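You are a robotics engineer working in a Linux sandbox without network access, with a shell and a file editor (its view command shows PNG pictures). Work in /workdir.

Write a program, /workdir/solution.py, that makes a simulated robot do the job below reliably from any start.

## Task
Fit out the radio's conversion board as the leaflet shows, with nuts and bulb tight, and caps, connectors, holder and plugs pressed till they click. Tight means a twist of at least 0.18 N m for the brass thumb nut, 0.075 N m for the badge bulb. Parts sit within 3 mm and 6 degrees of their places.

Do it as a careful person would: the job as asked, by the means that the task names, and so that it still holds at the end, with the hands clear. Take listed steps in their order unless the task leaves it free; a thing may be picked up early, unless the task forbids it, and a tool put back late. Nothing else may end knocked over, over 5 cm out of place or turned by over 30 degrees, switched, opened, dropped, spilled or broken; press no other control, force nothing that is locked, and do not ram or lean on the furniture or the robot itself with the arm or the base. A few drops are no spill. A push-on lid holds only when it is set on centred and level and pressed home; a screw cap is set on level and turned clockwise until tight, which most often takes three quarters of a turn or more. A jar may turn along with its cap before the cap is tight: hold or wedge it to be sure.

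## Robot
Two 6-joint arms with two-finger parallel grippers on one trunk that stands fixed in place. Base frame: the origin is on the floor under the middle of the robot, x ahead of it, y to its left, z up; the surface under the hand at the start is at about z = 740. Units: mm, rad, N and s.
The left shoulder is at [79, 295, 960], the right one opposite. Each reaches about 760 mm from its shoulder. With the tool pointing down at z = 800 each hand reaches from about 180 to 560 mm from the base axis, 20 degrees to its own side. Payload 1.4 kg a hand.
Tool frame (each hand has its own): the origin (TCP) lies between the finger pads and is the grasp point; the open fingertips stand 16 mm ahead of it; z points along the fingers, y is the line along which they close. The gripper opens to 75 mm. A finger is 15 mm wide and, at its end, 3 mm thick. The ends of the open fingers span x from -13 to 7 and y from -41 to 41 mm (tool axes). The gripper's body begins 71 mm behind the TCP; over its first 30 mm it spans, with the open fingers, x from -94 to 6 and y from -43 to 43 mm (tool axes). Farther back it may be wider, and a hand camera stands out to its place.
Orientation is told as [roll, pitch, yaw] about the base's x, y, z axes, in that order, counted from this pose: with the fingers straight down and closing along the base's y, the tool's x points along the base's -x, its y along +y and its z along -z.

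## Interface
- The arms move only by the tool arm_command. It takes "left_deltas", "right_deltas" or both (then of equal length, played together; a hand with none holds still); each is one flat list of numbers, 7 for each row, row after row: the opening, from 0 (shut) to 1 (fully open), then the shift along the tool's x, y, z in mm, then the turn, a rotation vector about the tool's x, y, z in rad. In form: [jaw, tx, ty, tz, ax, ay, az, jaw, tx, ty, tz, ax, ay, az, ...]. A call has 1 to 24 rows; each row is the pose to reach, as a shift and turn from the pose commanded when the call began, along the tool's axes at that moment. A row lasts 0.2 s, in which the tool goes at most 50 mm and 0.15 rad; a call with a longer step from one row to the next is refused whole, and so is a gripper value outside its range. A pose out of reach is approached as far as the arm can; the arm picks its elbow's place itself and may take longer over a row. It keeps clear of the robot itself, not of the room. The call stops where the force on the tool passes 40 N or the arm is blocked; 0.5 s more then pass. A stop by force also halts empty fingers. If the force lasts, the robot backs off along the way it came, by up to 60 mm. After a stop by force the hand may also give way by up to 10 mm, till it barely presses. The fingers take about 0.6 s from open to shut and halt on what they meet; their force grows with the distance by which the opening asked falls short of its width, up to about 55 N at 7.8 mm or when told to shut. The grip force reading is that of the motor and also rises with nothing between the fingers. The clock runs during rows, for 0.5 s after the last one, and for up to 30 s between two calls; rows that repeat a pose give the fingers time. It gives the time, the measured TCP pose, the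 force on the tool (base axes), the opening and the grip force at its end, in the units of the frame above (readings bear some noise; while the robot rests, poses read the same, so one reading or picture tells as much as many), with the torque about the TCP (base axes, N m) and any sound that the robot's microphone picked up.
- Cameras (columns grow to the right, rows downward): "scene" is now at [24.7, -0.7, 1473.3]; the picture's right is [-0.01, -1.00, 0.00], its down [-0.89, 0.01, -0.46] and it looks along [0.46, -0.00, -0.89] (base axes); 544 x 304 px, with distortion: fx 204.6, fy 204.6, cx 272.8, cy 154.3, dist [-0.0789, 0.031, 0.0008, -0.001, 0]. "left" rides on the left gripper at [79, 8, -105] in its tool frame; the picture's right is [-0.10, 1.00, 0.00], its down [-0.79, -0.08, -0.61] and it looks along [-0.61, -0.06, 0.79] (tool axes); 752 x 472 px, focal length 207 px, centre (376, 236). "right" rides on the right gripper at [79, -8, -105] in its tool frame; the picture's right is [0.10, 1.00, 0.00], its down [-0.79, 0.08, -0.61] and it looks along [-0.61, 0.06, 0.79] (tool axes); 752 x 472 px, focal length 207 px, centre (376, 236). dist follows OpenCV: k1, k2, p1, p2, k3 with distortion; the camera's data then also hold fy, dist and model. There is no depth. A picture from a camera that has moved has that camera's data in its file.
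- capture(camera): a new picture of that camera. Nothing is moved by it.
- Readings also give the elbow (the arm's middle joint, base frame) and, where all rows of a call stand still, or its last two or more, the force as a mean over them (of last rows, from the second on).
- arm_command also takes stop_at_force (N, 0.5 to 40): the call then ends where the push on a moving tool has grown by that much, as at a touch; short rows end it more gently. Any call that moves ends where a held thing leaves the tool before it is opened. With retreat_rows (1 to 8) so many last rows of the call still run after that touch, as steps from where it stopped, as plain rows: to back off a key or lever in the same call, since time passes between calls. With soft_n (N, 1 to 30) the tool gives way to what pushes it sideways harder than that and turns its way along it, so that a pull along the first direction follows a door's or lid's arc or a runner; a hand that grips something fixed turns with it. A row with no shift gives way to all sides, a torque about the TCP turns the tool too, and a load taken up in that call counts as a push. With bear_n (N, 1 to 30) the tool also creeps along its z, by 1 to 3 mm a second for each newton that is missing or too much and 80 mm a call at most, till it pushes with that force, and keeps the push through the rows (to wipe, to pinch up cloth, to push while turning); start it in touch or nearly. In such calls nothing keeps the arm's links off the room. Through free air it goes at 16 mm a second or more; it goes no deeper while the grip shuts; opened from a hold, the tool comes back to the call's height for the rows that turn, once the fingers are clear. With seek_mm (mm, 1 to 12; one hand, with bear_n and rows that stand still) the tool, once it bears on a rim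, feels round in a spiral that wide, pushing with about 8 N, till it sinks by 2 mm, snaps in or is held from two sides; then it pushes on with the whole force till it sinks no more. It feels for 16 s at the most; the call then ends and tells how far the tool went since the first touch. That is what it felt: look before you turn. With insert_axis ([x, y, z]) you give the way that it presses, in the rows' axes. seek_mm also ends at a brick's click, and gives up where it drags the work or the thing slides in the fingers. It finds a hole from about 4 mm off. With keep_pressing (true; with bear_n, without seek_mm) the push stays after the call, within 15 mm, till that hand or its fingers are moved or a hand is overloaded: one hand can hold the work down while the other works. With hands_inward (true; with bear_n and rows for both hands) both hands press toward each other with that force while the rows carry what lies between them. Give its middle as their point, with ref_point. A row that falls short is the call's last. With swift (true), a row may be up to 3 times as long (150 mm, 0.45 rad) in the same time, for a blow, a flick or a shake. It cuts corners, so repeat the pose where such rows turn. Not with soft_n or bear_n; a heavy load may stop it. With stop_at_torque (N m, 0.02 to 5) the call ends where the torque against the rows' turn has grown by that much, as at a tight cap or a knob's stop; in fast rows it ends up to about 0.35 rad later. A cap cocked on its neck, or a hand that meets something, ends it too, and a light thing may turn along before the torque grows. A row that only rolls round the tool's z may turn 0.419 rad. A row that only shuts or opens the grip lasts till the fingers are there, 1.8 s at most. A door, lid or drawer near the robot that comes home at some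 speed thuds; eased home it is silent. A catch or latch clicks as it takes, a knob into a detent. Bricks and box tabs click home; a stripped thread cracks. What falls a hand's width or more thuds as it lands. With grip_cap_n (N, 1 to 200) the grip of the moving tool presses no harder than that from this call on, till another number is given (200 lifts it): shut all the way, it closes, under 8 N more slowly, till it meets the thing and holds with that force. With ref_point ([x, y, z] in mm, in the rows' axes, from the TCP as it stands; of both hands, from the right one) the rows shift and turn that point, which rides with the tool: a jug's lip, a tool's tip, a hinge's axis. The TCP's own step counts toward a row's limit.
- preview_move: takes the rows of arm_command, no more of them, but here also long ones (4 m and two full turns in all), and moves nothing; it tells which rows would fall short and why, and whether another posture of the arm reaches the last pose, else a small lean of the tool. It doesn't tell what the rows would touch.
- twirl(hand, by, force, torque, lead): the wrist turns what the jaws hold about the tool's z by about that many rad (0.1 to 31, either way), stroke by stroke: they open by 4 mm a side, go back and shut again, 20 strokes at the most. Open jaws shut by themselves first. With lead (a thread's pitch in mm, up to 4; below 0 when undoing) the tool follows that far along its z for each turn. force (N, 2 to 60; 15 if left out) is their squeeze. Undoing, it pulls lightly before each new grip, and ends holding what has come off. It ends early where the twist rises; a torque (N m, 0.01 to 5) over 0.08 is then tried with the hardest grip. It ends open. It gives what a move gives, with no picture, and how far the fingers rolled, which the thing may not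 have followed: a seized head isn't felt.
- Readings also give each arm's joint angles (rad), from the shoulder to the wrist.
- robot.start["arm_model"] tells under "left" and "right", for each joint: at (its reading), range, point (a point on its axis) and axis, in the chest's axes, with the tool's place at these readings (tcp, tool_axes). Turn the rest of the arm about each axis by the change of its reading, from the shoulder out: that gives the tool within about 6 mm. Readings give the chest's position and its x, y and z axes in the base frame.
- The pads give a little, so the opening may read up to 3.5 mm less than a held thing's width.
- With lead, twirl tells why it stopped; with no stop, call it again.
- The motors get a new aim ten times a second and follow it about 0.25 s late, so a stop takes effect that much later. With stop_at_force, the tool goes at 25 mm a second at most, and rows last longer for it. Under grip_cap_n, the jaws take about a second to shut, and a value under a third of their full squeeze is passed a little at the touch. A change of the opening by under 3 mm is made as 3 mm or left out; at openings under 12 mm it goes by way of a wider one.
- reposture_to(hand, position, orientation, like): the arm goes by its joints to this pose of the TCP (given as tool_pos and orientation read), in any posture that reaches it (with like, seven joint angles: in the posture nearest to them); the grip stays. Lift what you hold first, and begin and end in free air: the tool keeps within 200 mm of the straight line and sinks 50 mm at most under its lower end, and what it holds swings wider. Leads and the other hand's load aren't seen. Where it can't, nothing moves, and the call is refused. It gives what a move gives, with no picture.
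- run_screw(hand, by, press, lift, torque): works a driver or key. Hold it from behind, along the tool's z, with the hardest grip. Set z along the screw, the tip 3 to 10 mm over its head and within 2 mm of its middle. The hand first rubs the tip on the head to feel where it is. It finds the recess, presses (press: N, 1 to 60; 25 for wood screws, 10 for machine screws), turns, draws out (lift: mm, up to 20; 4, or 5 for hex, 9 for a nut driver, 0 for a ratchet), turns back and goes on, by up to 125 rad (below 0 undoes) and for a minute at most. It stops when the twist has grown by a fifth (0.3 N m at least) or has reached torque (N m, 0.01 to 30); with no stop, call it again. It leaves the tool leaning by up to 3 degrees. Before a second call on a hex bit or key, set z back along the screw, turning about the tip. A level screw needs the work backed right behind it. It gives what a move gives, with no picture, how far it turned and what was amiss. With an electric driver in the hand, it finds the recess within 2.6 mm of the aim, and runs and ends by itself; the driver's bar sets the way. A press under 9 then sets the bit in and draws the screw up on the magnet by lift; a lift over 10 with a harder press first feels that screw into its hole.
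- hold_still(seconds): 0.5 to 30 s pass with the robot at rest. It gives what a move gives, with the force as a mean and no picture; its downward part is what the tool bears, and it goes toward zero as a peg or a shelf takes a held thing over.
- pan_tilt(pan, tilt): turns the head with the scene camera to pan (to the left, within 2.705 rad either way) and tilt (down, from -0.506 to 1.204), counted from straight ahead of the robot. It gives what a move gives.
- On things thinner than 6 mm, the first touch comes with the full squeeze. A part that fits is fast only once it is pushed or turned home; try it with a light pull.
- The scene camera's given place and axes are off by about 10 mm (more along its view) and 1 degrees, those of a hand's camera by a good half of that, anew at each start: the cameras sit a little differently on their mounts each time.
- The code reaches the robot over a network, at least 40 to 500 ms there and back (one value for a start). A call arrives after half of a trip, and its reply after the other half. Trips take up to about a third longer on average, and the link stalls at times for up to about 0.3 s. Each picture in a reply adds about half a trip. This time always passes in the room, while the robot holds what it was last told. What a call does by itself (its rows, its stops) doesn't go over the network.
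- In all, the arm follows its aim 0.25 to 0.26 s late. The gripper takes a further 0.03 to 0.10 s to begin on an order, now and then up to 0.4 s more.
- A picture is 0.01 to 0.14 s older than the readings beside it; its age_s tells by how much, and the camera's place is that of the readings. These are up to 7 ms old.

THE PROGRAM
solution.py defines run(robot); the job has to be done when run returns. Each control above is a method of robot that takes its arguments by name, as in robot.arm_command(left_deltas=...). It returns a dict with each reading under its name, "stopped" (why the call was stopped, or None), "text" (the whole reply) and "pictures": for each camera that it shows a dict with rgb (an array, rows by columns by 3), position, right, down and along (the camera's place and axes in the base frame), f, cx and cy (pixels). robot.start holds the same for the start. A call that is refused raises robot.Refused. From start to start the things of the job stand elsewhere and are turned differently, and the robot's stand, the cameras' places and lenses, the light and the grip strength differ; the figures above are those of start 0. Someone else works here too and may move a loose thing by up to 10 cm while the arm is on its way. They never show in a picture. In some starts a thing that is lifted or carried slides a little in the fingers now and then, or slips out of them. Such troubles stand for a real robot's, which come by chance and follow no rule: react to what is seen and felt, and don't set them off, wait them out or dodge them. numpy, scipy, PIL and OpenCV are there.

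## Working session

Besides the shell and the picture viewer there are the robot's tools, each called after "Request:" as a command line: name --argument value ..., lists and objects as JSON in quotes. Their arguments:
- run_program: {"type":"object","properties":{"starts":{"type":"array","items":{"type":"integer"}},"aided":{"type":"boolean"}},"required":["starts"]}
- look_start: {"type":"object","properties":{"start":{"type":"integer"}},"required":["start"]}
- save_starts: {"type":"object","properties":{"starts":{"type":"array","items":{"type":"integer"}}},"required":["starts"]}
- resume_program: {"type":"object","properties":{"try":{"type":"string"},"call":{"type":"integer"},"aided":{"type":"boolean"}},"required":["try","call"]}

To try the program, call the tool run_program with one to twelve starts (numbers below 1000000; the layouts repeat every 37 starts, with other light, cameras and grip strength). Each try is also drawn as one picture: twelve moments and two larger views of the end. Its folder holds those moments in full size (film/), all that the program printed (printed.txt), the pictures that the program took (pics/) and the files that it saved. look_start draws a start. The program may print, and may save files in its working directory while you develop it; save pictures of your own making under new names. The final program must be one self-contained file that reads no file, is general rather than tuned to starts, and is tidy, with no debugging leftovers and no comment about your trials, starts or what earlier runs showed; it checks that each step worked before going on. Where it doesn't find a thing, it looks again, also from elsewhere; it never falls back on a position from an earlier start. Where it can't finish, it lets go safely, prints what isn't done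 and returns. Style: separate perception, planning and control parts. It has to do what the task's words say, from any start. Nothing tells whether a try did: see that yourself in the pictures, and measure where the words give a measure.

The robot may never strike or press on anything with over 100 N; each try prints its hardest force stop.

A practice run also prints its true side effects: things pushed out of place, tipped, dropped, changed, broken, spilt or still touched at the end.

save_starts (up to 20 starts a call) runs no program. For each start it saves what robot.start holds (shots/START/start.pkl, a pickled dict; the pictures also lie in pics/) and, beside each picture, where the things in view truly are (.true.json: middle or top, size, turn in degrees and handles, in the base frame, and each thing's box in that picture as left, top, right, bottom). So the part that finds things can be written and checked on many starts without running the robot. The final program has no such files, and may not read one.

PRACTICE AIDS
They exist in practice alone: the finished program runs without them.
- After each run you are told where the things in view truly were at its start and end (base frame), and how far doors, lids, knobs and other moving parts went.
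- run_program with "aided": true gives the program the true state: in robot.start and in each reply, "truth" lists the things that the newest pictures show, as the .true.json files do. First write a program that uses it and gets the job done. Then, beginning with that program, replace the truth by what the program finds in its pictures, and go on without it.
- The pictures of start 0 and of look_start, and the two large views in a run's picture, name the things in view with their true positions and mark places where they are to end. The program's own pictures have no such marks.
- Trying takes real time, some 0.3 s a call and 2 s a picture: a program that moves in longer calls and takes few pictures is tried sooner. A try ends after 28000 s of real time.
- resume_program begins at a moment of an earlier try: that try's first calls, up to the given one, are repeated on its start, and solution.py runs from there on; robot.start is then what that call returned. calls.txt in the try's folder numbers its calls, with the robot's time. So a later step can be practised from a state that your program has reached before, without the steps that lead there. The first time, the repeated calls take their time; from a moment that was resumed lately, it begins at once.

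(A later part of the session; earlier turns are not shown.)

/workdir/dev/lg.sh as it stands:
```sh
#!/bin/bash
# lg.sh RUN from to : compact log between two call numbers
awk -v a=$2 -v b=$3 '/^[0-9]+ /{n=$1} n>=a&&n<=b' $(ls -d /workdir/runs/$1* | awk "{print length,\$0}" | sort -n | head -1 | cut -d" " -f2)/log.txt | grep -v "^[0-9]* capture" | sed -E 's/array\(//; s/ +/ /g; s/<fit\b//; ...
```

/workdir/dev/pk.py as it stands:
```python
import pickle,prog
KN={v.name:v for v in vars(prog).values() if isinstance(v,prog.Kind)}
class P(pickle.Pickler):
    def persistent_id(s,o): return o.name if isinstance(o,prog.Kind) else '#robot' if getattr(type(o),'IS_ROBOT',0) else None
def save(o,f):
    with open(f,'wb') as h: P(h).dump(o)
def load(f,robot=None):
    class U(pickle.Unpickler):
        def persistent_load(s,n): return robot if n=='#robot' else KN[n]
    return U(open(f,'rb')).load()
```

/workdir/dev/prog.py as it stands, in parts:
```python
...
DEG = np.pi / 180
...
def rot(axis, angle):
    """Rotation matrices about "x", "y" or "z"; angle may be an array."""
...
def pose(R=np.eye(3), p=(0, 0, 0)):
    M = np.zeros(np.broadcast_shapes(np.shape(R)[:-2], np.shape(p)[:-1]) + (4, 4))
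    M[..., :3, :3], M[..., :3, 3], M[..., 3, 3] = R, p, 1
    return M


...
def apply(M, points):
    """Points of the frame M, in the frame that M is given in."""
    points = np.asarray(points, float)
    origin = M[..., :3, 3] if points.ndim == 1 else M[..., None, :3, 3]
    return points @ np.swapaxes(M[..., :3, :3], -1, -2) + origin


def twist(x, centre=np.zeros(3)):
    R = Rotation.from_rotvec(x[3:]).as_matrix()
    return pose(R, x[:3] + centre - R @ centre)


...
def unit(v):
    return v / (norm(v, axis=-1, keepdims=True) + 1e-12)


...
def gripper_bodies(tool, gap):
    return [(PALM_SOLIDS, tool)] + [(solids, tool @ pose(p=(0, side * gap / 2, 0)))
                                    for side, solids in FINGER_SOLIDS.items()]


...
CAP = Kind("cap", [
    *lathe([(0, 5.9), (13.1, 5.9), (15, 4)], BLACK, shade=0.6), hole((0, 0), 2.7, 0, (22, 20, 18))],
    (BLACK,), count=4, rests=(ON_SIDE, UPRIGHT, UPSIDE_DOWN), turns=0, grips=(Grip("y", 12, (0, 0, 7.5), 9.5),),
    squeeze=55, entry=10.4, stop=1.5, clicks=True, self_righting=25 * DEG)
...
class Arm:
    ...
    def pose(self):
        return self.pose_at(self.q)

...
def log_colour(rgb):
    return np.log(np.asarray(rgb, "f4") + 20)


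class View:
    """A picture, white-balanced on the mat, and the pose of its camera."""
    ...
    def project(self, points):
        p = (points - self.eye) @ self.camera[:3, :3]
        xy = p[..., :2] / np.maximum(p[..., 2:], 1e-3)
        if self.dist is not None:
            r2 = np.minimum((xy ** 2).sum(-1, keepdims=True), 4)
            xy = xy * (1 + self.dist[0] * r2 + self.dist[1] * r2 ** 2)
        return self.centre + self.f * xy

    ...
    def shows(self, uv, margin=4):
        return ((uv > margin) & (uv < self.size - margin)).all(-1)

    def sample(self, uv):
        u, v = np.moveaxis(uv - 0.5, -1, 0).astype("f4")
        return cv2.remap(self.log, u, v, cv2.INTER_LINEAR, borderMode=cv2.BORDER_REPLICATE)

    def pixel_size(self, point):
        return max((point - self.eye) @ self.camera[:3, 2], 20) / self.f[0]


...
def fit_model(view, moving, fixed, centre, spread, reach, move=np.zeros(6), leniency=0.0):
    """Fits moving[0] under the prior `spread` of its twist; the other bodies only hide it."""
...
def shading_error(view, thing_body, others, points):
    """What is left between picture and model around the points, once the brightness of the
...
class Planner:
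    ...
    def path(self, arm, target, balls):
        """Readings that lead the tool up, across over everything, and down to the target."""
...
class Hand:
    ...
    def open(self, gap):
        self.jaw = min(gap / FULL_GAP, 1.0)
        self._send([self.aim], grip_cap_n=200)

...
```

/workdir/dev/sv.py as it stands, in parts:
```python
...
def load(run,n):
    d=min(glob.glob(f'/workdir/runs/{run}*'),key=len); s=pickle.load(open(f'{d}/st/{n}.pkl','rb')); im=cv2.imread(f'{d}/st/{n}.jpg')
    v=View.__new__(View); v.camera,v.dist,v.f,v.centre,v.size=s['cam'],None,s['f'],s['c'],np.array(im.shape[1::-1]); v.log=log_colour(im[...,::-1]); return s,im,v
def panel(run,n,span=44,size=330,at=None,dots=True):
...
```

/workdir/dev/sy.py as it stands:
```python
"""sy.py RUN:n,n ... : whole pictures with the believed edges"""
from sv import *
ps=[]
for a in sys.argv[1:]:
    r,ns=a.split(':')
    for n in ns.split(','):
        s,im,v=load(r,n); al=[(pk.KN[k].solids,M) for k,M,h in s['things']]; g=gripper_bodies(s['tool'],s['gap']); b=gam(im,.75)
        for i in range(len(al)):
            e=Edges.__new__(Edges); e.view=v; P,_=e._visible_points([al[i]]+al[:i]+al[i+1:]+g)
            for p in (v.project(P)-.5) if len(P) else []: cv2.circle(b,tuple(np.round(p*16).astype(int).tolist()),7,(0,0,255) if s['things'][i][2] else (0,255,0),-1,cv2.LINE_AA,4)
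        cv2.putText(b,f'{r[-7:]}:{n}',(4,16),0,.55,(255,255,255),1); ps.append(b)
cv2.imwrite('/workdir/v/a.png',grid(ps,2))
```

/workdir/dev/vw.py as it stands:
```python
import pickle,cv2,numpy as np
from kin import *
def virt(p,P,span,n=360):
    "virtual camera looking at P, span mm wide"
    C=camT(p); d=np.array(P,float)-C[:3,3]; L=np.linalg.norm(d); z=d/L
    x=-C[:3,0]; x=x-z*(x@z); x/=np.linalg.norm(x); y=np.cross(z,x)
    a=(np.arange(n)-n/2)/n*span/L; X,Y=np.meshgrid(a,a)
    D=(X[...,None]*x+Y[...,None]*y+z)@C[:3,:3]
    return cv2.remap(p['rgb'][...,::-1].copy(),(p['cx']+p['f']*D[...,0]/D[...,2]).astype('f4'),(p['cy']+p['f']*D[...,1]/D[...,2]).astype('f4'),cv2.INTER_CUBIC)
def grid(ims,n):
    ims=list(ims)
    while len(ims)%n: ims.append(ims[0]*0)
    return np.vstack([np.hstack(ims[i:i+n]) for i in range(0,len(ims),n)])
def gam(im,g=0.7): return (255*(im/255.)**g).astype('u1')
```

View /workdir/v/a.png

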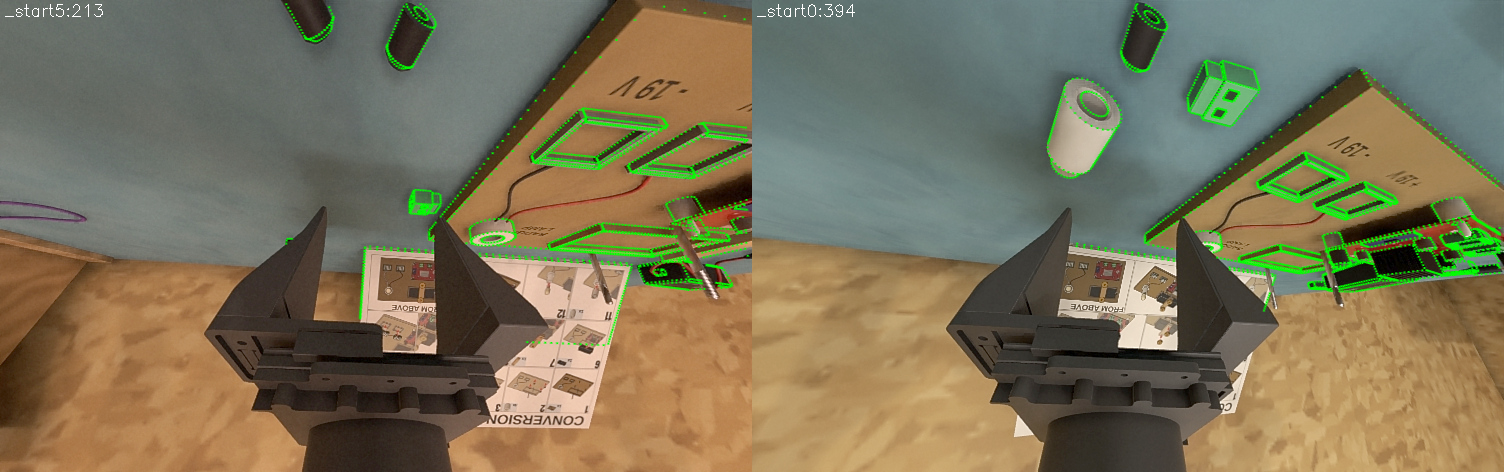

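```bash
cd /workdir/dev && cat > h1.py <<'E'
from sv import *
import os
out=[]
def hole(v,M,z):
    a=np.arange(12)*np.pi/6; ring=np.c_[np.cos(a),np.sin(a),0*a]
    sh=np.mgrid[-1.5:1.6:.75,-1.5:1.6:.75,0:1].reshape(3,-1).T
    P=sh[:,None]+np.vstack([1.2*ring,4.2*ring])+(0,0,z)
    g=v.sample(v.project(apply(M,P))).mean(-1)
    return (np.percentile(g[:,12:],25,axis=1)-g[:,:12].mean(1)).max()
for d in sorted(glob.glob('/workdir/runs/033_start*')):
    run=os.path.basename(d)
    for f in sorted(glob.glob(d+'/st/*.pkl'),key=lambda f:int(f.split('/')[-1][:-4])):
        n=int(f.split('/')[-1][:-4]); s=pickle.load(open(f,'rb')); eye=s['cam'][:3,3]
        cs=[(M,h) for k,M,h in s['things'] if k=='cap' and norm(M[:3,3]-eye)<190 and (h or M[2,3]<760) and norm(M[:3,3]-s['tool'][:3,3])<60]
        if not cs: continue
        im=cv2.imread(f[:-3]+'jpg'); v=View.__new__(View); v.camera,v.dist,v.f,v.centre,v.size=s['cam'],None,s['f'],s['c'],np.array(im.shape[1::-1]); v.log=log_colour(im[...,::-1])
        for M,h in cs:
            if not h: continue
            face=unit(eye-apply(M,(0,0,7.5)))@M[:3,2]
            out.append((run,n,h,face,hole(v,M,15*(face>0))))
pickle.dump(out,open('/tmp/h1.pkl','wb'))
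for run in sorted(set(o[0] for o in out)):
    print(run[4:],' '.join(f"{n}:{'D' if f>0 else 'O'}{abs(f)*10:.0f}/{c*100:.0f}" for r,n,h,f,c in out if r==run)[:900])
E
python h1.py
```

```text
start0 256:D10/2 259:D10/-10 274:D9/5 277:D9/7 279:D9/14 281:D9/15 302:O2/36 304:O2/38 319:D9/8 321:D9/15 323:D9/17 325:D9/7 349:O1/-2 351:O1/19 367:D9/3 369:D9/15 371:D9/25 373:D9/31 404:D9/30 407:D9/73 435:O8/7 437:O9/30 454:O8/18 456:O8/17 476:O9/27 478:O9/42 495:O8/21 497:O9/16 514:O7/4 516:O7/7 534:O8/3 536:O8/5 555:O8/33 557:O9/15 574:O8/6 576:O7/13 593:O8/36 595:O9/31 612:O8/34 614:O8/35 631:O8/24 633:O9/14 651:O7/10 653:O7/8 672:O8/40 674:O9/17 691:O8/8 693:O8/18 710:O8/41 712:O9/36 729:O8/32 731:O8/25 748:O8/32 750:O9/34 767:O8/36 769:O8/16 788:O8/32 790:O8/31 806:O8/30 808:O8/34 821:O8/38 823:O9/41 836:O7/5 838:O8/16 854:O8/12 856:O9/34 870:O8/24 872:O8/9 888:O8/25 890:O8/18 903:O8/43 905:O9/26 918:O8/35 920:O9/30 933:O8/23 935:O9/18 948:O7/14 950:O8/9 963:O8/23 965:O9/7 980:O8/26 982:O9/27 995:O8/38 997:O9/24 1011:O8/41 1013:O9/35 1027:O8/27 1029:O9/26 1042:O7/11 1044:O7/19 1057:O7/2
start1 166:D10/4 169:D10/2 186:D9/5 188:D9/10 190:D9/9 192:D9/11 216:D0/-4 219:D0/1 233:D10/-8 236:D10/-3 238:D10/-12 240:D10/-18 271:O10/22 273:O10/-4 291:O7/30 293:O7/36 308:D0/11 311:D0/0 326:D9/18 328:D9/8 330:D9/13 332:D9/6 358:D0/6 361:D0/3 375:D9/5 378:D9/15 380:D9/13 382:D9/21
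start10 246:D9/8 249:D9/-1 265:D9/10 267:D9/16 269:D9/27 271:D9/15 296:O10/15 298:O10/-2 317:O3/0 319:O3/58 339:D10/-1 341:D10/-2 355:D4/-3 357:D4/-5 359:D4/-4 361:D4/-2 386:D0/-4 388:D0/-33 405:D9/14 407:D9/18 409:D9/15 411:D9/12 432:D9/9 434:D9/12 436:D9/14 438:D9/16
start11 196:D10/2 199:D10/-3 212:D9/27 214:D9/13 216:D9/15 218:D9/20 240:D10/-4 243:D10/-1 258:D9/18 261:D9/23 263:D9/29 265:D8/19 292:D10/3 295:D10/-3 309:D9/26 312:D9/23 314:D9/24 316:D9/23
start12 214:D7/16 216:D7/9 231:D0/5 234:D0/16 247:D9/22 250:D9/18 252:D9/18 254:D9/15 276:D10/7 279:D10/-4 293:D9/23 295:D9/11 297:D9/14 299:D9/15 320:D10/1 322:D10/-22 335:D9/22 337:D9/10 339:D9/4 341:D9/8 361:O0/-29 363:O0/27 377:D9/22 380:D9/8 382:D9/10 384:D9/7
start13 225:D9/5 228:D10/-0 243:D9/7 245:D9/14 247:D9/6 249:D9/11 274:O7/58 276:O7/45 294:D0/1 297:D1/-9 316:D10/15 318:D10/4 320:D10/9 322:D10/5 345:O0/-34 347:O0/2 363:D9/7 365:D9/15 367:D9/10 369:D9/12 388:O1/-10 390:O1/31 404:D9/-1 406:D9/9 408:D9/4 410:D9/2
start17 312:D10/-0 315:D10/-10 317:D10/-8 319:D10/-15 321:D10/-11 342:D10/-1 345:D9/-2 376:O9/32 379:O9/28 396:D0/6 399:D0/5 413:D9/7 415:D9/16 417:D9/18 419:D9/9 452:D10/12 455:D10/54 457:D10/55 459:D10/49 461:D10/51 466:D10/56 472:D10/48 477:D10/46 482:D10/50 490:D10/59 497:D10/56 502:D10/57 512:D10/12 528:D9/10 553:D10/4 555:D10/-2 572:D9/2 575:D9/1 615:D7/14 617:D7/-0 619:D7/10 621:D7/13 623:D7/10 663:D0/-2 666:D0/8 679:D9/18 681:D9/19 683:D9/26 685:D9/14
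start3 44:O10/9 46:O10/2 232:D10/-2 234:D10/-2 236:D10/-6 238:D10/-3 260:O7/41 262:O7/33 290:O1/0 292:O1/7 306:D5/4 308:D5/-4 310:D5/4 312:D5/3 333:O7/29 335:O7/37 362:D10/3 364:D10/-1 378:D4/-9 380:D4/-10 382:D4/-0 384:D4/-15 392:D4/-14 398:D4/-7 402:D4/-9 407:D4/-9 414:D4/-6 418:D4/-1 423:D4/-12 457:D10/2 459:D10/-3 472:D3/-4 474:D3/2 476:D3/9 478:D3/-5
start5 174:D0/1 177:D0/-3 193:D9/14 196:D9/6 198:D9/6 200:D9/4 221:D10/26 224:D10/46 238:D9/8 241:D9/37 243:D9/39 245:D9/44 249:D9/36 254:D9/35 260:D9/35 265:D9/38 272:D9/43 276:D9/45 284:D9/39 291:D9/38 311:O9/21 313:O9/13 331:O6/44 333:O6/41 351:D0/-6 354:D0/4 372:D9/2 374:D9/6 376:D9/6 378:D9/7 383:D9/9 407:O2/-4 409:O2/11 427:D9/-0 430:D9/10 432:D9/7 434:D9/9 453:D9/4 455:D9/6 457:D9/9 459:D9/12 464:D9/8 469:D9/11 474:D9/8 479:D9/6 484:D9/11 489:D9/11 494:D9/14 501:D9/32 517:D8/4 520:D8/23 522:D8/27 524:D8/21 529:D8/21 534:D8/17 538:D8/24 544:D8/19 549:D8/22 553:D8/20 557:D8/22 563:D8/14 578:D7/13 580:D7/8 582:D7/14 584:D7/10 588:D7/11 592:D7/15 597:D7/15 603:D7/11 607:D7/11 612:D7/15 616:D7/6 627:D7/10 656:D9/41 659:D9/65 673:D9/13 675:D9/23 677:D9/31 679:D9/26 684:D9/27 688:D9/23 693:D9/22 698:D9/20 704:D9/19 708:D9/25 713:D9/23 721:D9/10 737:D8/7 739:D8/4 741:D8/4 743:D8/4 748:D8/3 753:D
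start8 170:D10/2 173:D10/-0 188:D9/13 190:D9/4 192:D9/22 194:D9/14 216:D10/-5 218:D10/-10 239:O3/21 241:O3/50 258:D9/-1 260:D9/31 262:D9/26 264:D9/22 288:D4/-11 290:D4/-4 292:D4/-14 294:D4/-26 316:D10/8 318:D10/-10 320:D10/-7 322:D10/-10
```

```bash
cd /workdir/dev && cat > h2.py <<'E'
from sv import *
import os,re
items=[]
for d in sorted(glob.glob('/workdir/runs/03[03]_start*')+glob.glob('/workdir/runs/02[0-9]_start*')):
    if not os.path.exists(d+'/log.txt') or not os.path.exists(d+'/st'): continue
    L=open(d+'/log.txt').read().split('\n'); step=''; cnt=0
    for l in L:
        if l.startswith('STEP'): step=l; cnt=0
        if 'capture' in l and 'inspect' in l and 'cap' in step and cnt<2:
            n=int(l.split()[0]); cnt+=1
            if os.path.exists(f'{d}/st/{n}.jpg'): items.append((os.path.basename(d),n))
print(len(items)); out=[]
for run,n in items:
    s,im,v=load(run,n)
    c=[M for k,M,h in s['things'] if k=='cap' and M[2,3]<760 and not h and v.pixel_size(M[:3,3])<.75 and v.shows(v.project(M[:3,3]),8)]
    for M in c: out.append((run,n,M))
print(len(out)); pickle.dump(out,open('/tmp/h2.pkl','wb'))
E
python h2.py; cat > h3.py <<'E'
from sv import *
out=pickle.load(open('/tmp/h2.pkl','rb')); ps=[]
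a,b=map(int,sys.argv[1:3])
for i,(run,n,M) in list(enumerate(out))[a:b]:
    s,im,v=load(run,n); g=gripper_bodies(s['tool'],s['gap']); res=[]
    others=g+[(pk.KN[k].solids,N) for k,N,h in s['things'] if norm(N-M)>.1 and norm(N[:3,3]-M[:3,3])<70]
    mid=apply(M,CAP.middle); Ms=[]
    for N in (M,M@pose(rot('y',np.pi),(0,0,15))):
        sp=np.diag(np.square([3,3,1,DEG,DEG,12*DEG])); f=fit_model(v,[(CAP.solids,N)],others,mid,sp,12)
        Ms.append(twist(f.move,mid)@N if f else N); res.append(f.share if f else 0)
    pts=np.vstack([apply(N,CAP.corners) for N in Ms]); e=[shading_error(v,(CAP.solids,N),others,pts) for N in Ms]
    N=Ms[0]; p=panel(run,n,40,150,apply(N,CAP.middle),dots=False); c=v.project(apply(N,CAP.middle)); q=v.project(apply(N,(0,0,0)))
    d=-(q-c)*150/80+75; cv2.circle(p,(int(d[0]),int(d[1])),2,(0,0,255),-1)
    cv2.putText(p,f'{i} {res[0]-res[1]:+.2f} {np.log(e[1]/e[0]):+.2f}',(2,144),0,.45,(0,255,255),1); ps.append(p)
cv2.imwrite('/workdir/v/a.png',grid(ps,10))
E
python h3.py 0 70
```

```text
86
97
```

View /workdir/v/a.png

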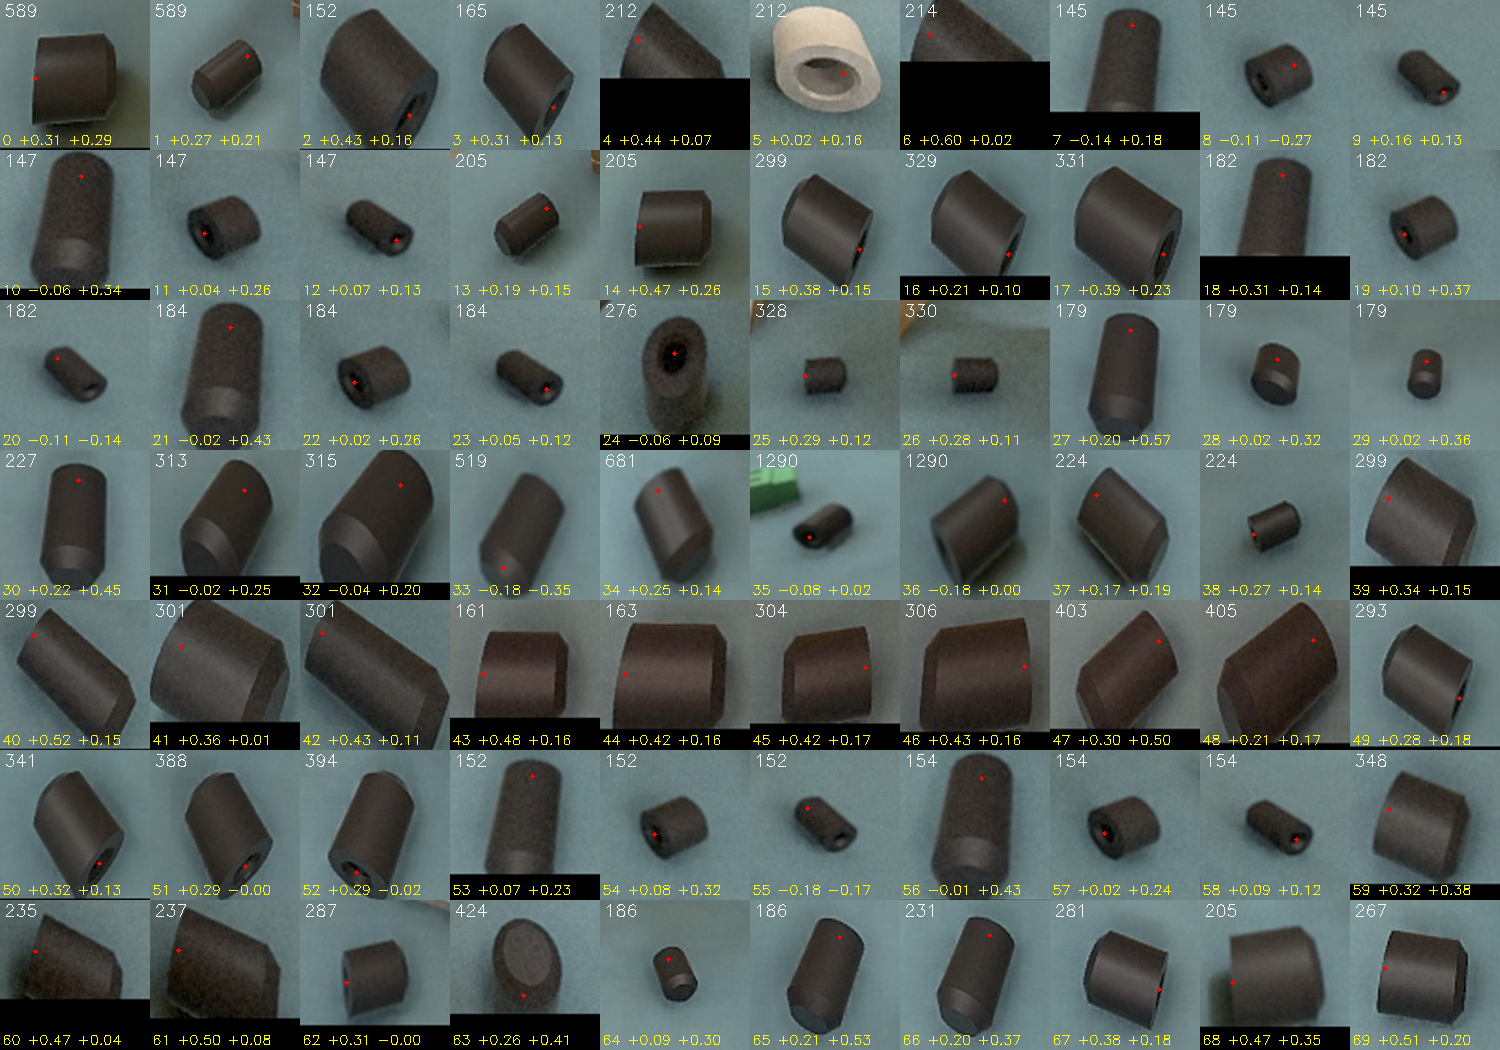

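```bash
cd /workdir && dev/lg.sh 033_start17 30 44 150; dev/lg.sh 033_start17 149 153 150;  dev/lg.sh 033_start17 281 300 150 | grep -E "fit|TROUBLE|LEG"; cd dev; python sy.py 033_start17:39,152,283,244
```

```text
30 68s r travel<observe<explore 7 [503.3 -213.7 883.8] F [1.1 0.7 0.4]  gap 74.9 0.1
32 74s r travel<observe<explore 6 [593.3 -315.8 862.4] F [-6.7 1.4 -0.5]  gap 74.9 0.0
34 77s r travel<observe<explore 4 [519. -347.7 883.5] F [6.5 -2.6 -0.9]  gap 74.9 0.1
CHECKPOINT 35
STEP gather
CHECKPOINT 35
STEP fit 0 spacer
 LEG spacer [426. 12. 747.] left yaw -149 tilt -10 -> yaw -122 tilt -10 final lean -0.00 width 12
36 81s r park<travel<pick 12 [271. -511.7 996.1] F [1.6 0.3 -1. ]  gap 74.9 0.1
37 84s l travel<pick<fetch 14 [443.9 320.2 908.8] F [-5.6 -0.7 -0.4]  gap 26.6 0.1
38 88s l travel<pick<fetch 14 [434.6 8. 795.7] F [-0.3 0.7 2.4]  gap 26.6 0.0
 fit board 498 0.87 4 [1.5 1.2 -0.1 0.1 0. 0.2]
 fit spacer 43 0.16 33 [-4.8 6.3 3.7 0.1 -0.4 0. ]
 fit spacer 41 0.22 9 [-5.6 7.3 2.6 -0.1 -0.4 0.2]
 fit board 498 0.88 1 [-0. -0. -0. 0. 0.1 0. ]
 TROUBLE the spacer is not where it was
40 94s l open<recover<do 1 [434.6 8.1 794.6] F [-3.27 3.14 1.25]  gap 33.6 0.0
41 95s l glide<recover<do 3 [435.3 8.8 804.6] F [0.4 0. -1.6]  gap 33.6 0.1
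 LEG spacer [563. -39. 747.] left yaw -30 tilt 35 -> yaw 28 tilt 35 final lean -0.00 width 12
42 100s l travel<pick<fetch 21 [570.7 -31.5 798.7] F [-4.7 3.2 1.1]  gap 26.6 0.1
 fit board 1000 0.83 13 [-0.5 -1.1 -1.8 -0.6 0.1 -0.2]
 fit spacer 48 0.91 0 [0.3 -0.3 -0.2 -0.2 -0.6 -0.1]
44 102s l glide<pick<fetch 3 [568.7 -37. 783.1] F [-7.2 4.1 2.2]  gap 26.6 0.1
 fit board 1177 0.84 4 [0.5 0.7 1.2 -0. -0.1 0. ]
 fit spacer 39 0.83 2 [1.2 -0.6 0.1 0.5 1. 0. ]
 RESTS [-0.4 -1.1 -0.27 0.29 -0.14 0. ] TRUE-err [0.6 -0.5 0.3] tilt 0 (0)
CHECKPOINT 149
STEP fit 4 amplifier
 LEG amplifier [603. -127. 751.] right yaw 6 tilt 40 -> yaw 90 tilt 40 [420. 170. 740.] width 38
150 250s l park<travel<pick 13 [280.5 487.6 997.5] F [3.2 1.9 0.9]  gap 74.9 0.1
151 254s r travel<pick<fetch 16 [618.6 -153.3 802.7] F [-2.5 -0.8 1.8]  gap 52.1 0.0
 fit board 697 0.20 19 [0.8 2.2 6.6 0.8 -1.2 -0.9]
 fit board 676 0.20 42 [-5.2 -1.2 8.4 0.5 -2. 0.6]
 fit board 534 0.28 14 [-19.7 11.5 4.3 1.2 0.3 5.6]
 fit board 697 0.20 19 [0.8 2.2 6.6 0.8 -1.2 -0.9]
 fit amplifier 860 0.24 11 [1.2 3.2 2.1 -0.1 -0.4 2.3]
 fit amplifier 880 0.24 4 [1.7 3.7 1.7 0.4 -0.4 3.1]
 fit board 697 0.20 19 [0.8 2.2 6.6 0.8 -1.2 -0.9]
 fit board 676 0.20 42 [-5.2 -1.2 8.4 0.5 -2. 0.6]
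 fit board 534 0.28 14 [-19.7 11.5 4.3 1.2 0.3 5.6]
 fit board 697 0.20 19 [0.8 2.2 6.6 0.8 -1.2 -0.9]
 TROUBLE the amplifier is not where it was
153 260s r open<recover<do 1 [618.8 -153.2 802.4] F [1.83 0.38 0.91]  gap 59.1 0.1
 fit board 938 0.91 4 [0.3 -0.6 1.2 -0.1 -0.1 -0. ]
 fit amplifier 838 0.82 1 [0.5 -0.8 0.3 -0. 0. 0. ]
STEP fit 5 cap
 fit board 843 0.86 3 [0.1 1.1 -0.7 -0.2 0.1 0.1]
 TROUBLE the cap is not where it was
 LEG cap [367. -42. 746.] right yaw -32 tilt -20 -> yaw 75 tilt 50 [384. -47. 742.] width 12
 fit board 939 0.17 6 [-7.9 1. -0.9 -1.1 0.1 1.8]
 fit board 936 0.16 7 [-6.2 1.8 -2.7 -0.3 0.3 1.3]
 fit board 920 0.93 4 [-18.2 35.6 -1.1 -0.2 0.3 2.6]
 fit cap 59 0.00 0 [0. -0.2 -0. 0. 0. 0. ]
 fit cap 53 0.00 8 [5.7 8.2 2. 0. 0. 1.2]
 fit board 918 0.94 1 [-0.1 -0.1 0.1 -0.1 0.1 0. ]
 TROUBLE the cap is not where it was
 LEG cap [367. -42. 746.] right yaw 149 tilt -10 -> yaw 90 tilt -10 [380. -158. 746.] width 12
 fit board 704 0.93 5 [0.8 0.2 -0.9 -0. 0.1 0.2]
 fit cap 51 0.00 0 [0.2 -0.7 0.1 0. 0. -0.3]
 fit cap 53 0.01 4 [3.8 5.8 0.7 0. 0. -2.2]
 fit board 704 0.93 0 [0. 0.1 -0.1 0. 0. 0. ]
 TROUBLE the cap is not where it was
```

View /workdir/v/a.png

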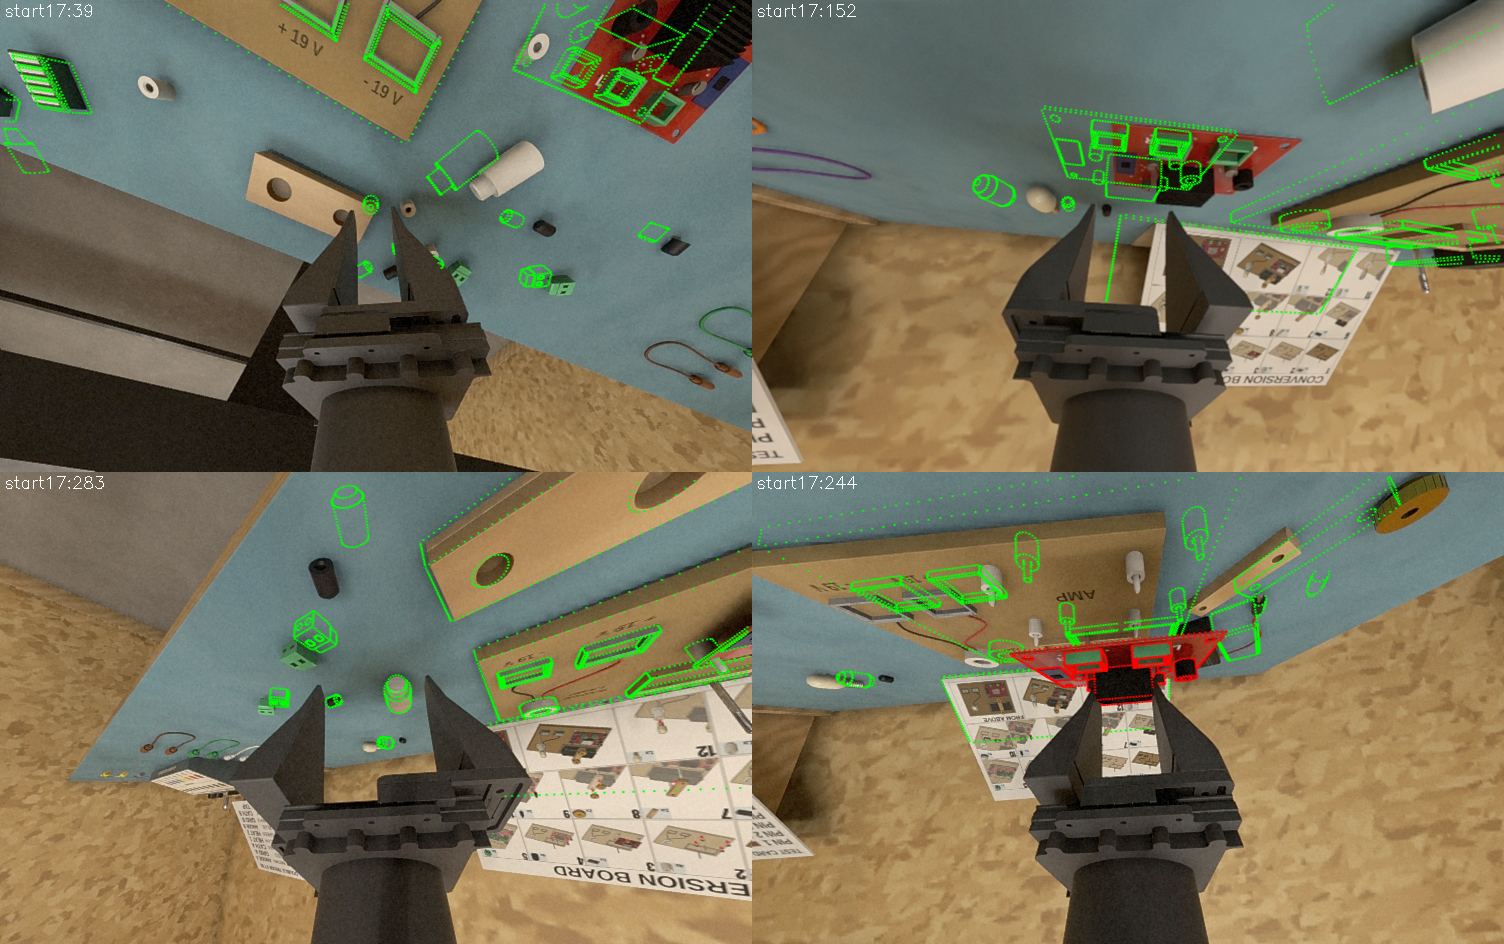

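```bash
cd /workdir && dev/lg.sh 033_start17 0 35 150; cat src/c_belief.py; sed -n 60,130p src/a_geometry.py
```

```text
STEP find_board
1 2s l find_board<do<<module> 8 [269.8 480.3 998.9] F [-1.2 0.1 -1.5]  gap 74.9 0.1
2 4s r find_board<do<<module> 7 [270.5 -480.6 1000.9] F [-1.8 1.3 -1.3]  gap 74.9 0.1
3 pan_tilt {'pan': 0 'tilt': 1.0} do<<module><_run_code
CHECKPOINT 4
STEP explore
5 10s l travel<observe<explore 14 [503.9 95.2 916.1] F [0.9 -0.7 1. ]  gap 74.9 0.0
 fit open fingers 182 0.91 7 [7.6 0.9 -7.9 -0.2 0.1 0.1]
 fit board 1044 0.27 11 [13.5 -5.6 3.8 -2.9 -5.6 -2.3]
 fit board 1044 0.27 11 [13.5 -5.6 3.8 -2.9 -5.6 -2.3]
 fit board 965 0.93 2 [26. -2.7 1.5 -3.2 -2.2 1. ]
7 14s l travel<observe<explore 12 [539.5 196.8 916.3] F [3.4 -0.9 0.7]  gap 74.9 0.2
 fit open fingers 181 0.85 1 [0.9 -0.8 -0. -0.1 0.1 0.1]
 fit board 1052 0.88 1 [-1.6 -3.2 -0.3 -0.3 0.5 -0.3]
9 18s l travel<observe<explore 12 [445.6 185.5 881.2] F [4.8 -3.3 -0.8]  gap 74.9 0.1
 fit open fingers 176 0.85 1 [0. -0. -0.1 -0. 0.1 0.1]
 fit board 852 0.89 3 [-1.5 -0.6 -1.3 0.3 0.2 0.2]
11 24s l travel<observe<explore 6 [502.3 367.5 884.5] F [1.2 -0.8 0.9]  gap 74.9 0.2
 fit open fingers 176 0.89 0 [0. 0.1 0.2 -0. 0. 0.1]
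 fit board 125 0.67 1 [-0.1 -0.9 1.3 -0.9 -0.2 0.1]
13 29s l travel<observe<explore 6 [591.8 282.4 857.9] F [-7.1 1.7 -0.8]  gap 74.9 0.2
 fit board 526 0.71 3 [0.2 1.1 -0.6 0.2 -0.2 0. ]
15 33s l travel<observe<explore 7 [533.9 496.6 881.5] F [7.1 1.4 -0.5]  gap 74.9 0.1
17 39s l park<travel<observe 20 [279.1 483.5 999.6] F [0.5 1.8 -1.9]  gap 74.9 0.0
18 44s r travel<observe<explore 20 [493.6 117. 928.1] F [4.6 6. -0.7]  gap 74.9 0.0
 fit open fingers 184 0.89 5 [4.9 4.1 -5.6 0.1 0.2 -0.3]
 fit board 1047 0.19 31 [5.2 -14.2 16.7 4.2 -2.2 -0.5]
 fit board 1043 0.19 25 [5.3 -14.1 16.6 4.3 -2.2 -0.4]
 fit board 882 0.10 55 [50.3 83.4 14.8 0.7 0.7 -92.2]
 fit board 1047 0.19 31 [5.2 -14.2 16.7 4.2 -2.2 -0.5]
20 47s r travel<observe<explore 6 [518. 74.9 924.7] F [5.2 3.5 0.2]  gap 74.9 0.0
 fit open fingers 184 0.91 1 [0.4 0.4 0.1 -0. 0. -0.3]
 fit board 826 0.10 5 [-3. 3. 1.1 0.5 2.4 -0.1]
 fit board 827 0.10 4 [-3. 3. 1.1 0.5 2.4 -0. ]
 fit board 808 0.22 52 [49.9 106.8 18.9 3.4 2.2 -88.3]
 fit board 826 0.10 5 [-3. 3. 1.1 0.5 2.4 -0.1]
22 50s r travel<observe<explore 6 [493.3 119.4 932. ] F [-4.6 -5.6 -0.9]  gap 74.9 0.1
 fit open fingers 185 0.91 0 [0.4 0.2 0.1 0.1 0. -0.1]
 fit board 983 0.18 13 [-2.1 -11.4 21. 2.7 -1.2 -1.4]
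 fit board 977 0.19 12 [-2. -11.4 20.9 2.8 -1.2 -1.3]
 fit board 909 0.16 53 [37.4 98.6 15.8 -0.5 0.8 -85.6]
 fit board 983 0.18 13 [-2.1 -11.4 21. 2.7 -1.2 -1.4]
24 53s r travel<observe<explore 6 [518. 73.9 924.5] F [5.1 3.9 0.2]  gap 74.9 0.0
 fit open fingers 185 0.90 1 [0.1 0.1 0.1 -0.1 0. -0.1]
 fit board 830 0.11 4 [-3.2 3.4 0.6 -0. 2.1 -0.5]
 fit board 830 0.11 4 [-3.2 3.4 0.7 -0. 2.1 -0.5]
 fit board 812 0.21 53 [48.8 106.5 20.6 4.5 3. -88.1]
 fit board 830 0.11 4 [-3.2 3.4 0.6 -0. 2.1 -0.5]
26 56s r travel<observe<explore 6 [493.2 118.1 931.4] F [-3.4 -5. -0.1]  gap 74.9 0.1
 fit board 991 0.16 16 [-1.5 -11.4 20.4 2.7 -1.9 -1.5]
 fit board 991 0.17 14 [-1.4 -11.3 20.3 2.8 -1.9 -1.4]
 fit board 915 0.17 55 [37.8 99.2 15.6 -0.1 1.3 -85.4]
 fit board 991 0.16 16 [-1.5 -11.4 20.4 2.7 -1.9 -1.5]
28 62s r travel<observe<explore 17 [466.9 -12.5 885.3] F [6.1 2.5 -0.1]  gap 74.9 0.0
 fit board 950 0.15 5 [-7.2 12.1 -7.5 2.3 2.3 -0.4]
 fit board 951 0.15 5 [-7.2 12.1 -7.5 2.3 2.3 -0.4]
 fit board 1086 0.32 18 [27.5 14.9 0.3 -3.1 -9.4 -4.3]
 fit board 950 0.15 5 [-7.2 12.1 -7.5 2.3 2.3 -0.4]
30 68s r travel<observe<explore 7 [503.3 -213.7 883.8] F [1.1 0.7 0.4]  gap 74.9 0.1
32 74s r travel<observe<explore 6 [593.3 -315.8 862.4] F [-6.7 1.4 -0.5]  gap 74.9 0.0
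34 77s r travel<observe<explore 4 [519. -347.7 883.5] F [6.5 -2.6 -0.9]  gap 74.9 0.1
CHECKPOINT 35
STEP gather
CHECKPOINT 35
STEP fit 0 spacer
 LEG spacer [426. 12. 747.] left yaw -149 tilt -10 -> yaw -122 tilt -10 final lean -0.00 width 12
# ======================================================================================
# Perception: what is believed
# ======================================================================================

class Belief:
    """The joint uncertainty of arms and things. Each member keeps its own best guess."""

    def __init__(self):
        self.cov, self.members = np.zeros((0, 0)), []

    def admit(self, member, spread):
        n = len(self.cov)
        self.cov = np.pad(self.cov, (0, len(spread)))
        self.cov[n:, n:] = np.diag(np.square(spread))
        self.members.append(member)
        return slice(n, len(self.cov))

    def spread(self, A):
        return A @ self.cov @ A.T

    def update(self, A, H, g, noise):
        """Takes in normal equations H z = g on z = A x + noise, x being the errors."""
        gain = self.cov @ A.T @ inv(np.eye(len(A)) + H @ (self.spread(A) + noise))
        correction = gain @ g
        self.cov = self.cov - gain @ H @ A @ self.cov
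        self.cov = (self.cov + self.cov.T) / 2
        for member in self.members:
            member.nudge(correction[member.slot])

    def replace(self, slot, A, noise):
        """The errors in a slot become A x + noise."""
        rows = A @ self.cov
        own = rows @ A.T + noise
        self.cov[slot], self.cov[:, slot] = rows, rows.T
        self.cov[slot, slot] = own

    def selector(self, slot):
        return np.eye(len(self.cov))[slot]


class Arm:
    """Where a tool and its camera truly are, given what the motors read."""
    OFFSET, BASE, MOUNT, PLAY, LOCAL, JITTER = (slice(0, 6), slice(6, 12), slice(12, 18),
                                                slice(18, 20), slice(20, 26), slice(26, 29))
    BACKLASH = 0.12 * DEG       # of the first joint, to either side
    FLEX = 0.2                  # mm / N by which a loaded tool gives way, unseen by the motors
    PASSING = np.r_[np.array([0.17, 0.09, 0.08, 0.12, 0.12, 0.12]) * DEG, 0.35, 0.35, 0.3]
    SPREAD = np.r_[np.array([1.1, 0.8, 0.8, 2.5, 2.0, 3.0]) * DEG, 5, 5, 3, 0.3 * DEG, 0.4 * DEG,
                   0.3 * DEG, [4] * 3, [0.4 * DEG] * 3, [0.08 * DEG] * 2, PASSING]

    def __init__(self, belief, name, start):
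        self.belief, self.name, self.side = belief, name, 1 if name == "left" else -1
        self.slot = belief.admit(self, self.SPREAD)
        self.errors = np.zeros(len(self.SPREAD))
        self.errors[[1, 9, 10, 18, 19]] = np.array([0.7, 0.22 * self.side, -0.6, 0.06, 0.06]) * DEG  # sag
        self.told_mount = inv(self.told_pose(start)) @ camera_pose(start["pictures"][name])
        self.q = solve_joints(self.side, self.told_pose(start))[0]
        self.gap, self.slack = start[name + "_finger_gap"], 0.0

    def told_pose(self, reply):
        R = Rotation.from_euler("xyz", reply[self.name + "_orientation"]).as_matrix()
        return pose(R @ FINGERS_DOWN, reply[self.name + "_tool_pos"])

    def moved_to(self, told, force):
        """Takes the readings after a move; the errors that belong to one posture fade."""
        q = solve_joints(self.side, told)[0]
        keep = np.r_[[0.985 * np.exp(-norm((q - self.q) * (2, 2, 2, 1, 1, 1)) / 1.4)] * 6, 0, 0, 0]
        flex = np.r_[np.zeros(8), self.FLEX * max(force[2] - 4, 0)]
        passing = slice(self.slot.start + self.LOCAL.start, self.slot.stop)
        self.belief.replace(passing, keep[:, None] * self.belief.selector(passing),
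                            np.diag((1 - keep ** 2) * self.PASSING ** 2 + (0.6 * flex) ** 2))
        self.errors[self.LOCAL.start:] = keep * self.errors[self.LOCAL.start:] + flex
        self.slack = np.clip(self.slack - (q[0] - self.q[0]), -self.BACKLASH, self.BACKLASH)
        self.q = q

    def nudge(self, by):
        self.errors += by

    @property
    def base(self):
        return twist(self.errors[self.BASE], shoulder(self.side))

    def _hang(self, q):
        """The side to which the gripper's weight takes up the play of the wrist's joints."""
        tool, points, axes = chain(self.side, q + self.errors[self.OFFSET])
        return np.tanh((np.cross(apply(tool, (-39, 0, -96)) - points[3:5], -UP) * axes[3:5]).sum(1) / 6)

    def _true_joints(self, q):
        slack = np.clip(self.slack - (q[0] - self.q[0]), -self.BACKLASH, self.BACKLASH)
        play = np.r_[slack, 0, 0, self._hang(q) * self.errors[self.PLAY], 0]
        return q + self.errors[self.OFFSET] + self.errors[self.LOCAL] + play

    def pose_at(self, q):
        return shifted(self.base @ chain(self.side, self._true_joints(q))[0], self.errors[self.JITTER])

    @property
    def pose(self):
        return self.pose_at(self.q)

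    @property
    def mount(self):
        return self.told_mount @ twist(self.errors[self.MOUNT])

    def reach(self, M):
        """Readings that put the tool at the poses M, and the room left to the joints' ends."""
        q, bend = solve_joints(self.side, inv(self.base) @ M)
        q = q - self.errors[self.OFFSET]
        room = np.minimum(q - JOINT_LOW, JOINT_HIGH - q).min(-1)
        return q, np.minimum(room, (bend - self.errors[2] - 0.25) / 3)

    def within_reach(self, M):
        """M, or the pose next to it on the same level that the arm can take."""
        inward = unit((shoulder(self.side) - M[:3, 3]) * (1, 1, 0))
        poses = shifted(M, np.outer((0, 10, 20, 35, 50, 70, -15, -30, -60), inward))
        return poses[np.minimum(self.reach(poses)[1], 0.01).argmax()]

    def joints_for(self, M):
        q = self.reach(M)[0]
        return q - (self._true_joints(q) - q - self.errors[self.OFFSET])

    def jacobian(self, camera=False):
        """The world twist of the tool, or of its camera, for each error of the belief."""
        _, points, axes = chain(self.side, self._true_joints(self.q))
        joints = adjoint(self.base) @ np.c_[np.cross(points, axes), axes].T
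        mount = adjoint(self.pose @ self.mount) * camera
        own = np.c_[joints, adjoint(pose(p=shoulder(self.side))), mount,
                    joints[:, 3:5] * self._hang(self.q), joints, np.eye(6, 3)]
        return own @ self.belief.selector(self.slot)


class Thing:
    """A thing that lies in the room (no parent), rides on another thing or is held by an arm."""

    def __init__(self, belief, kind):
        self.belief, self.kind = belief, kind
        self.slot = belief.admit(self, np.ones(6))
        self.parent, self.local, self.known = None, np.eye(4), False
        self.grain = np.inf     # the size of a pixel in the picture in which it was recognised

    def nudge(self, by):
        self.local = self.local @ twist(by)

    @property
    def pose(self):
        return self.parent.pose @ self.local if self.parent else self.local

    @property
    def middle(self):
        return apply(self.pose, self.kind.middle)

    @property
    def body(self):
        return self.kind.solids, self.pose

    @property
    def loose(self):
        return self.known and self.parent is None and self.kind in LOOSE_KINDS

    @property
    def held(self):
        return isinstance(self.parent, Arm)

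    def rides_on(self, other):
        return self.parent is other or isinstance(self.parent, Thing) and self.parent.rides_on(other)

    def jacobian(self):
        own = adjoint(self.pose) @ self.belief.selector(self.slot)
        return own + self.parent.jacobian() if self.parent else own

    def doubt(self, against, point):
        """The covariance of a point that rides on the thing, as seen from another thing."""
        return self.belief.spread((adjoint(pose(p=-point)) @ (self.jacobian() - against.jacobian()))[:3])

    def _own_noise(self, spread, axes):
        A = adjoint(pose(self.pose[:3, :3].T @ axes, self.kind.middle))
        return A @ np.diag(np.square(spread)) @ A.T

    def put(self, M, spread, parent=None):
        """Starts afresh at M; spread is about the middle, in the room's axes."""
        self.parent, self.known = parent, True
        self.local = inv(parent.pose) @ M if parent else M
        self.belief.replace(self.slot, 0 * self.belief.selector(self.slot),
                            self._own_noise(spread, np.eye(3)))

    def forget(self):
        self.hand_to(None)
        self.known = False

    def loosen(self, spread, axes=np.eye(3)):
        self.belief.cov[self.slot, self.slot] += self._own_noise(spread, axes)

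    def hand_to(self, parent):
        """Changes the parent and keeps all that is known about the pose."""
        M, A = self.pose, self.jacobian() - (parent.jacobian() if parent else 0)
        self.belief.replace(self.slot, adjoint(inv(M)) @ A, 0)
        self.parent, self.local = parent, inv(parent.pose) @ M if parent else M

    def constrain(self, M, spread, axes=np.eye(3), against=None):
        """Takes it as measured that the thing is at M, which rides on `against`."""
        frame = pose(axes, self.middle)
        A = adjoint(inv(frame)) @ (self.jacobian() - (against.jacobian() if against else 0))
        H = np.diag(1 / np.square(spread))
        self.belief.update(A, H, H @ untwist(inv(frame) @ M @ inv(self.pose) @ frame), 0)


def camera_pose(picture):
    u, _, v = np.linalg.svd(np.array([picture["right"], picture["down"], picture["along"]]).T)
    return pose(u @ v, picture["position"])


    return points @ np.swapaxes(M[..., :3, :3], -1, -2) + origin


def twist(x, centre=np.zeros(3)):
    R = Rotation.from_rotvec(x[3:]).as_matrix()
    return pose(R, x[:3] + centre - R @ centre)


def untwist(M, centre=np.zeros(3)):
    return np.r_[apply(M, centre) - centre, Rotation.from_matrix(M[:3, :3]).as_rotvec()]


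def adjoint(M):
    """Takes small twists of the frame M to the frame that M is given in."""
    R = M[:3, :3]
    return np.block([[R, np.cross(M[:3, 3], R.T).T], [np.zeros((3, 3)), R]])


def tool_axes(yaw, tilt):
    """Fingers closing level; a positive tilt points them outward along the yaw."""
    return rot("z", yaw) @ rot("y", -np.asarray(tilt, float)) @ FINGERS_DOWN


def unit(v):
    return v / (norm(v, axis=-1, keepdims=True) + 1e-12)


# Nominal kinematics; side is 1 for the left arm and -1 for its mirror image.
JOINT_LOW = np.array([-2.583, -1.535, 0.035, -1.535, 0.035, -2.059])
JOINT_HIGH = np.array([3.019, 2.059, 3.054, 1.535, 3.106, 2.059])
UPPER_ARM, FOREARM, WRIST_LINK = 264.0, np.array([245.0, 0.0, 60.0]), 74.0
WRIST_TO_TCP = np.array([44.0, 0.0, 166.3])


def shoulder(side):
    return np.array([60.0, 300.0 * side, 960.0])


def chain(side, q):
    """Tool pose, and a point on and the direction of each joint's axis."""
    R1 = rot("z", -side * q[0])
    R2 = R1 @ rot("y", q[1])
    R3 = R2 @ rot("y", q[2] - np.pi / 2)
    R4 = R3 @ rot("y", q[3] - np.pi / 2)
    R5 = R4 @ rot("x", side * (q[4] - np.pi / 2))
    R6 = R5 @ rot("z", side * q[5]) @ FINGERS_DOWN
    points = np.cumsum([shoulder(side), 20 * R1[:, 0], UPPER_ARM * R2[:, 2], R3 @ FOREARM,
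                        -WRIST_LINK * R4[:, 2], np.zeros(3)], axis=0)
    axes = np.array([-side * UP, *[R1[:, 1]] * 3, side * R4[:, 0], side * R5[:, 2]])
    return pose(R6, points[5] + R6 @ WRIST_TO_TCP), points, axes


def solve_joints(side, M):
    """Joint angles for tool poses, and the elbow's bend (negative out of reach)."""
    R = M[..., :3, :3]
    x, y, z = np.moveaxis(M[..., :3, 3] - R @ WRIST_TO_TCP - shoulder(side), -1, 0)
    bearing = np.arctan2(y, x)
    Q = rot("z", -bearing) @ R @ FINGERS_DOWN
    pitch = np.arctan2(Q[..., 0, 2], Q[..., 2, 2])
    out, up = np.hypot(x, y) - 20 + WRIST_LINK * np.sin(pitch), z + WRIST_LINK * np.cos(pitch)
    fore = norm(FOREARM)
    cosine = (out ** 2 + up ** 2 - UPPER_ARM ** 2 - fore ** 2) / (2 * UPPER_ARM * fore)
    bend = np.arccos(np.clip(cosine, -1, 1))
    lift = np.arctan2(out, up) - np.arctan2(fore * np.sin(bend), UPPER_ARM + fore * np.cos(bend))
    elbow = bend + np.arctan2(FOREARM[2], FOREARM[0])
    q = np.stack([-side * bearing, lift, elbow, pitch + np.pi - lift - elbow,
                  np.pi / 2 + side * np.arcsin(np.clip(-Q[..., 1, 2], -1, 1)),
                  side * np.arctan2(Q[..., 1, 0], Q[..., 1, 1])], -1)
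    return q, np.where(cosine > 1, 1 - cosine, bend)
```

```bash
cd /workdir/dev; python sy.py 033_start17:19,21,29,6
```

```text
(no output)
```

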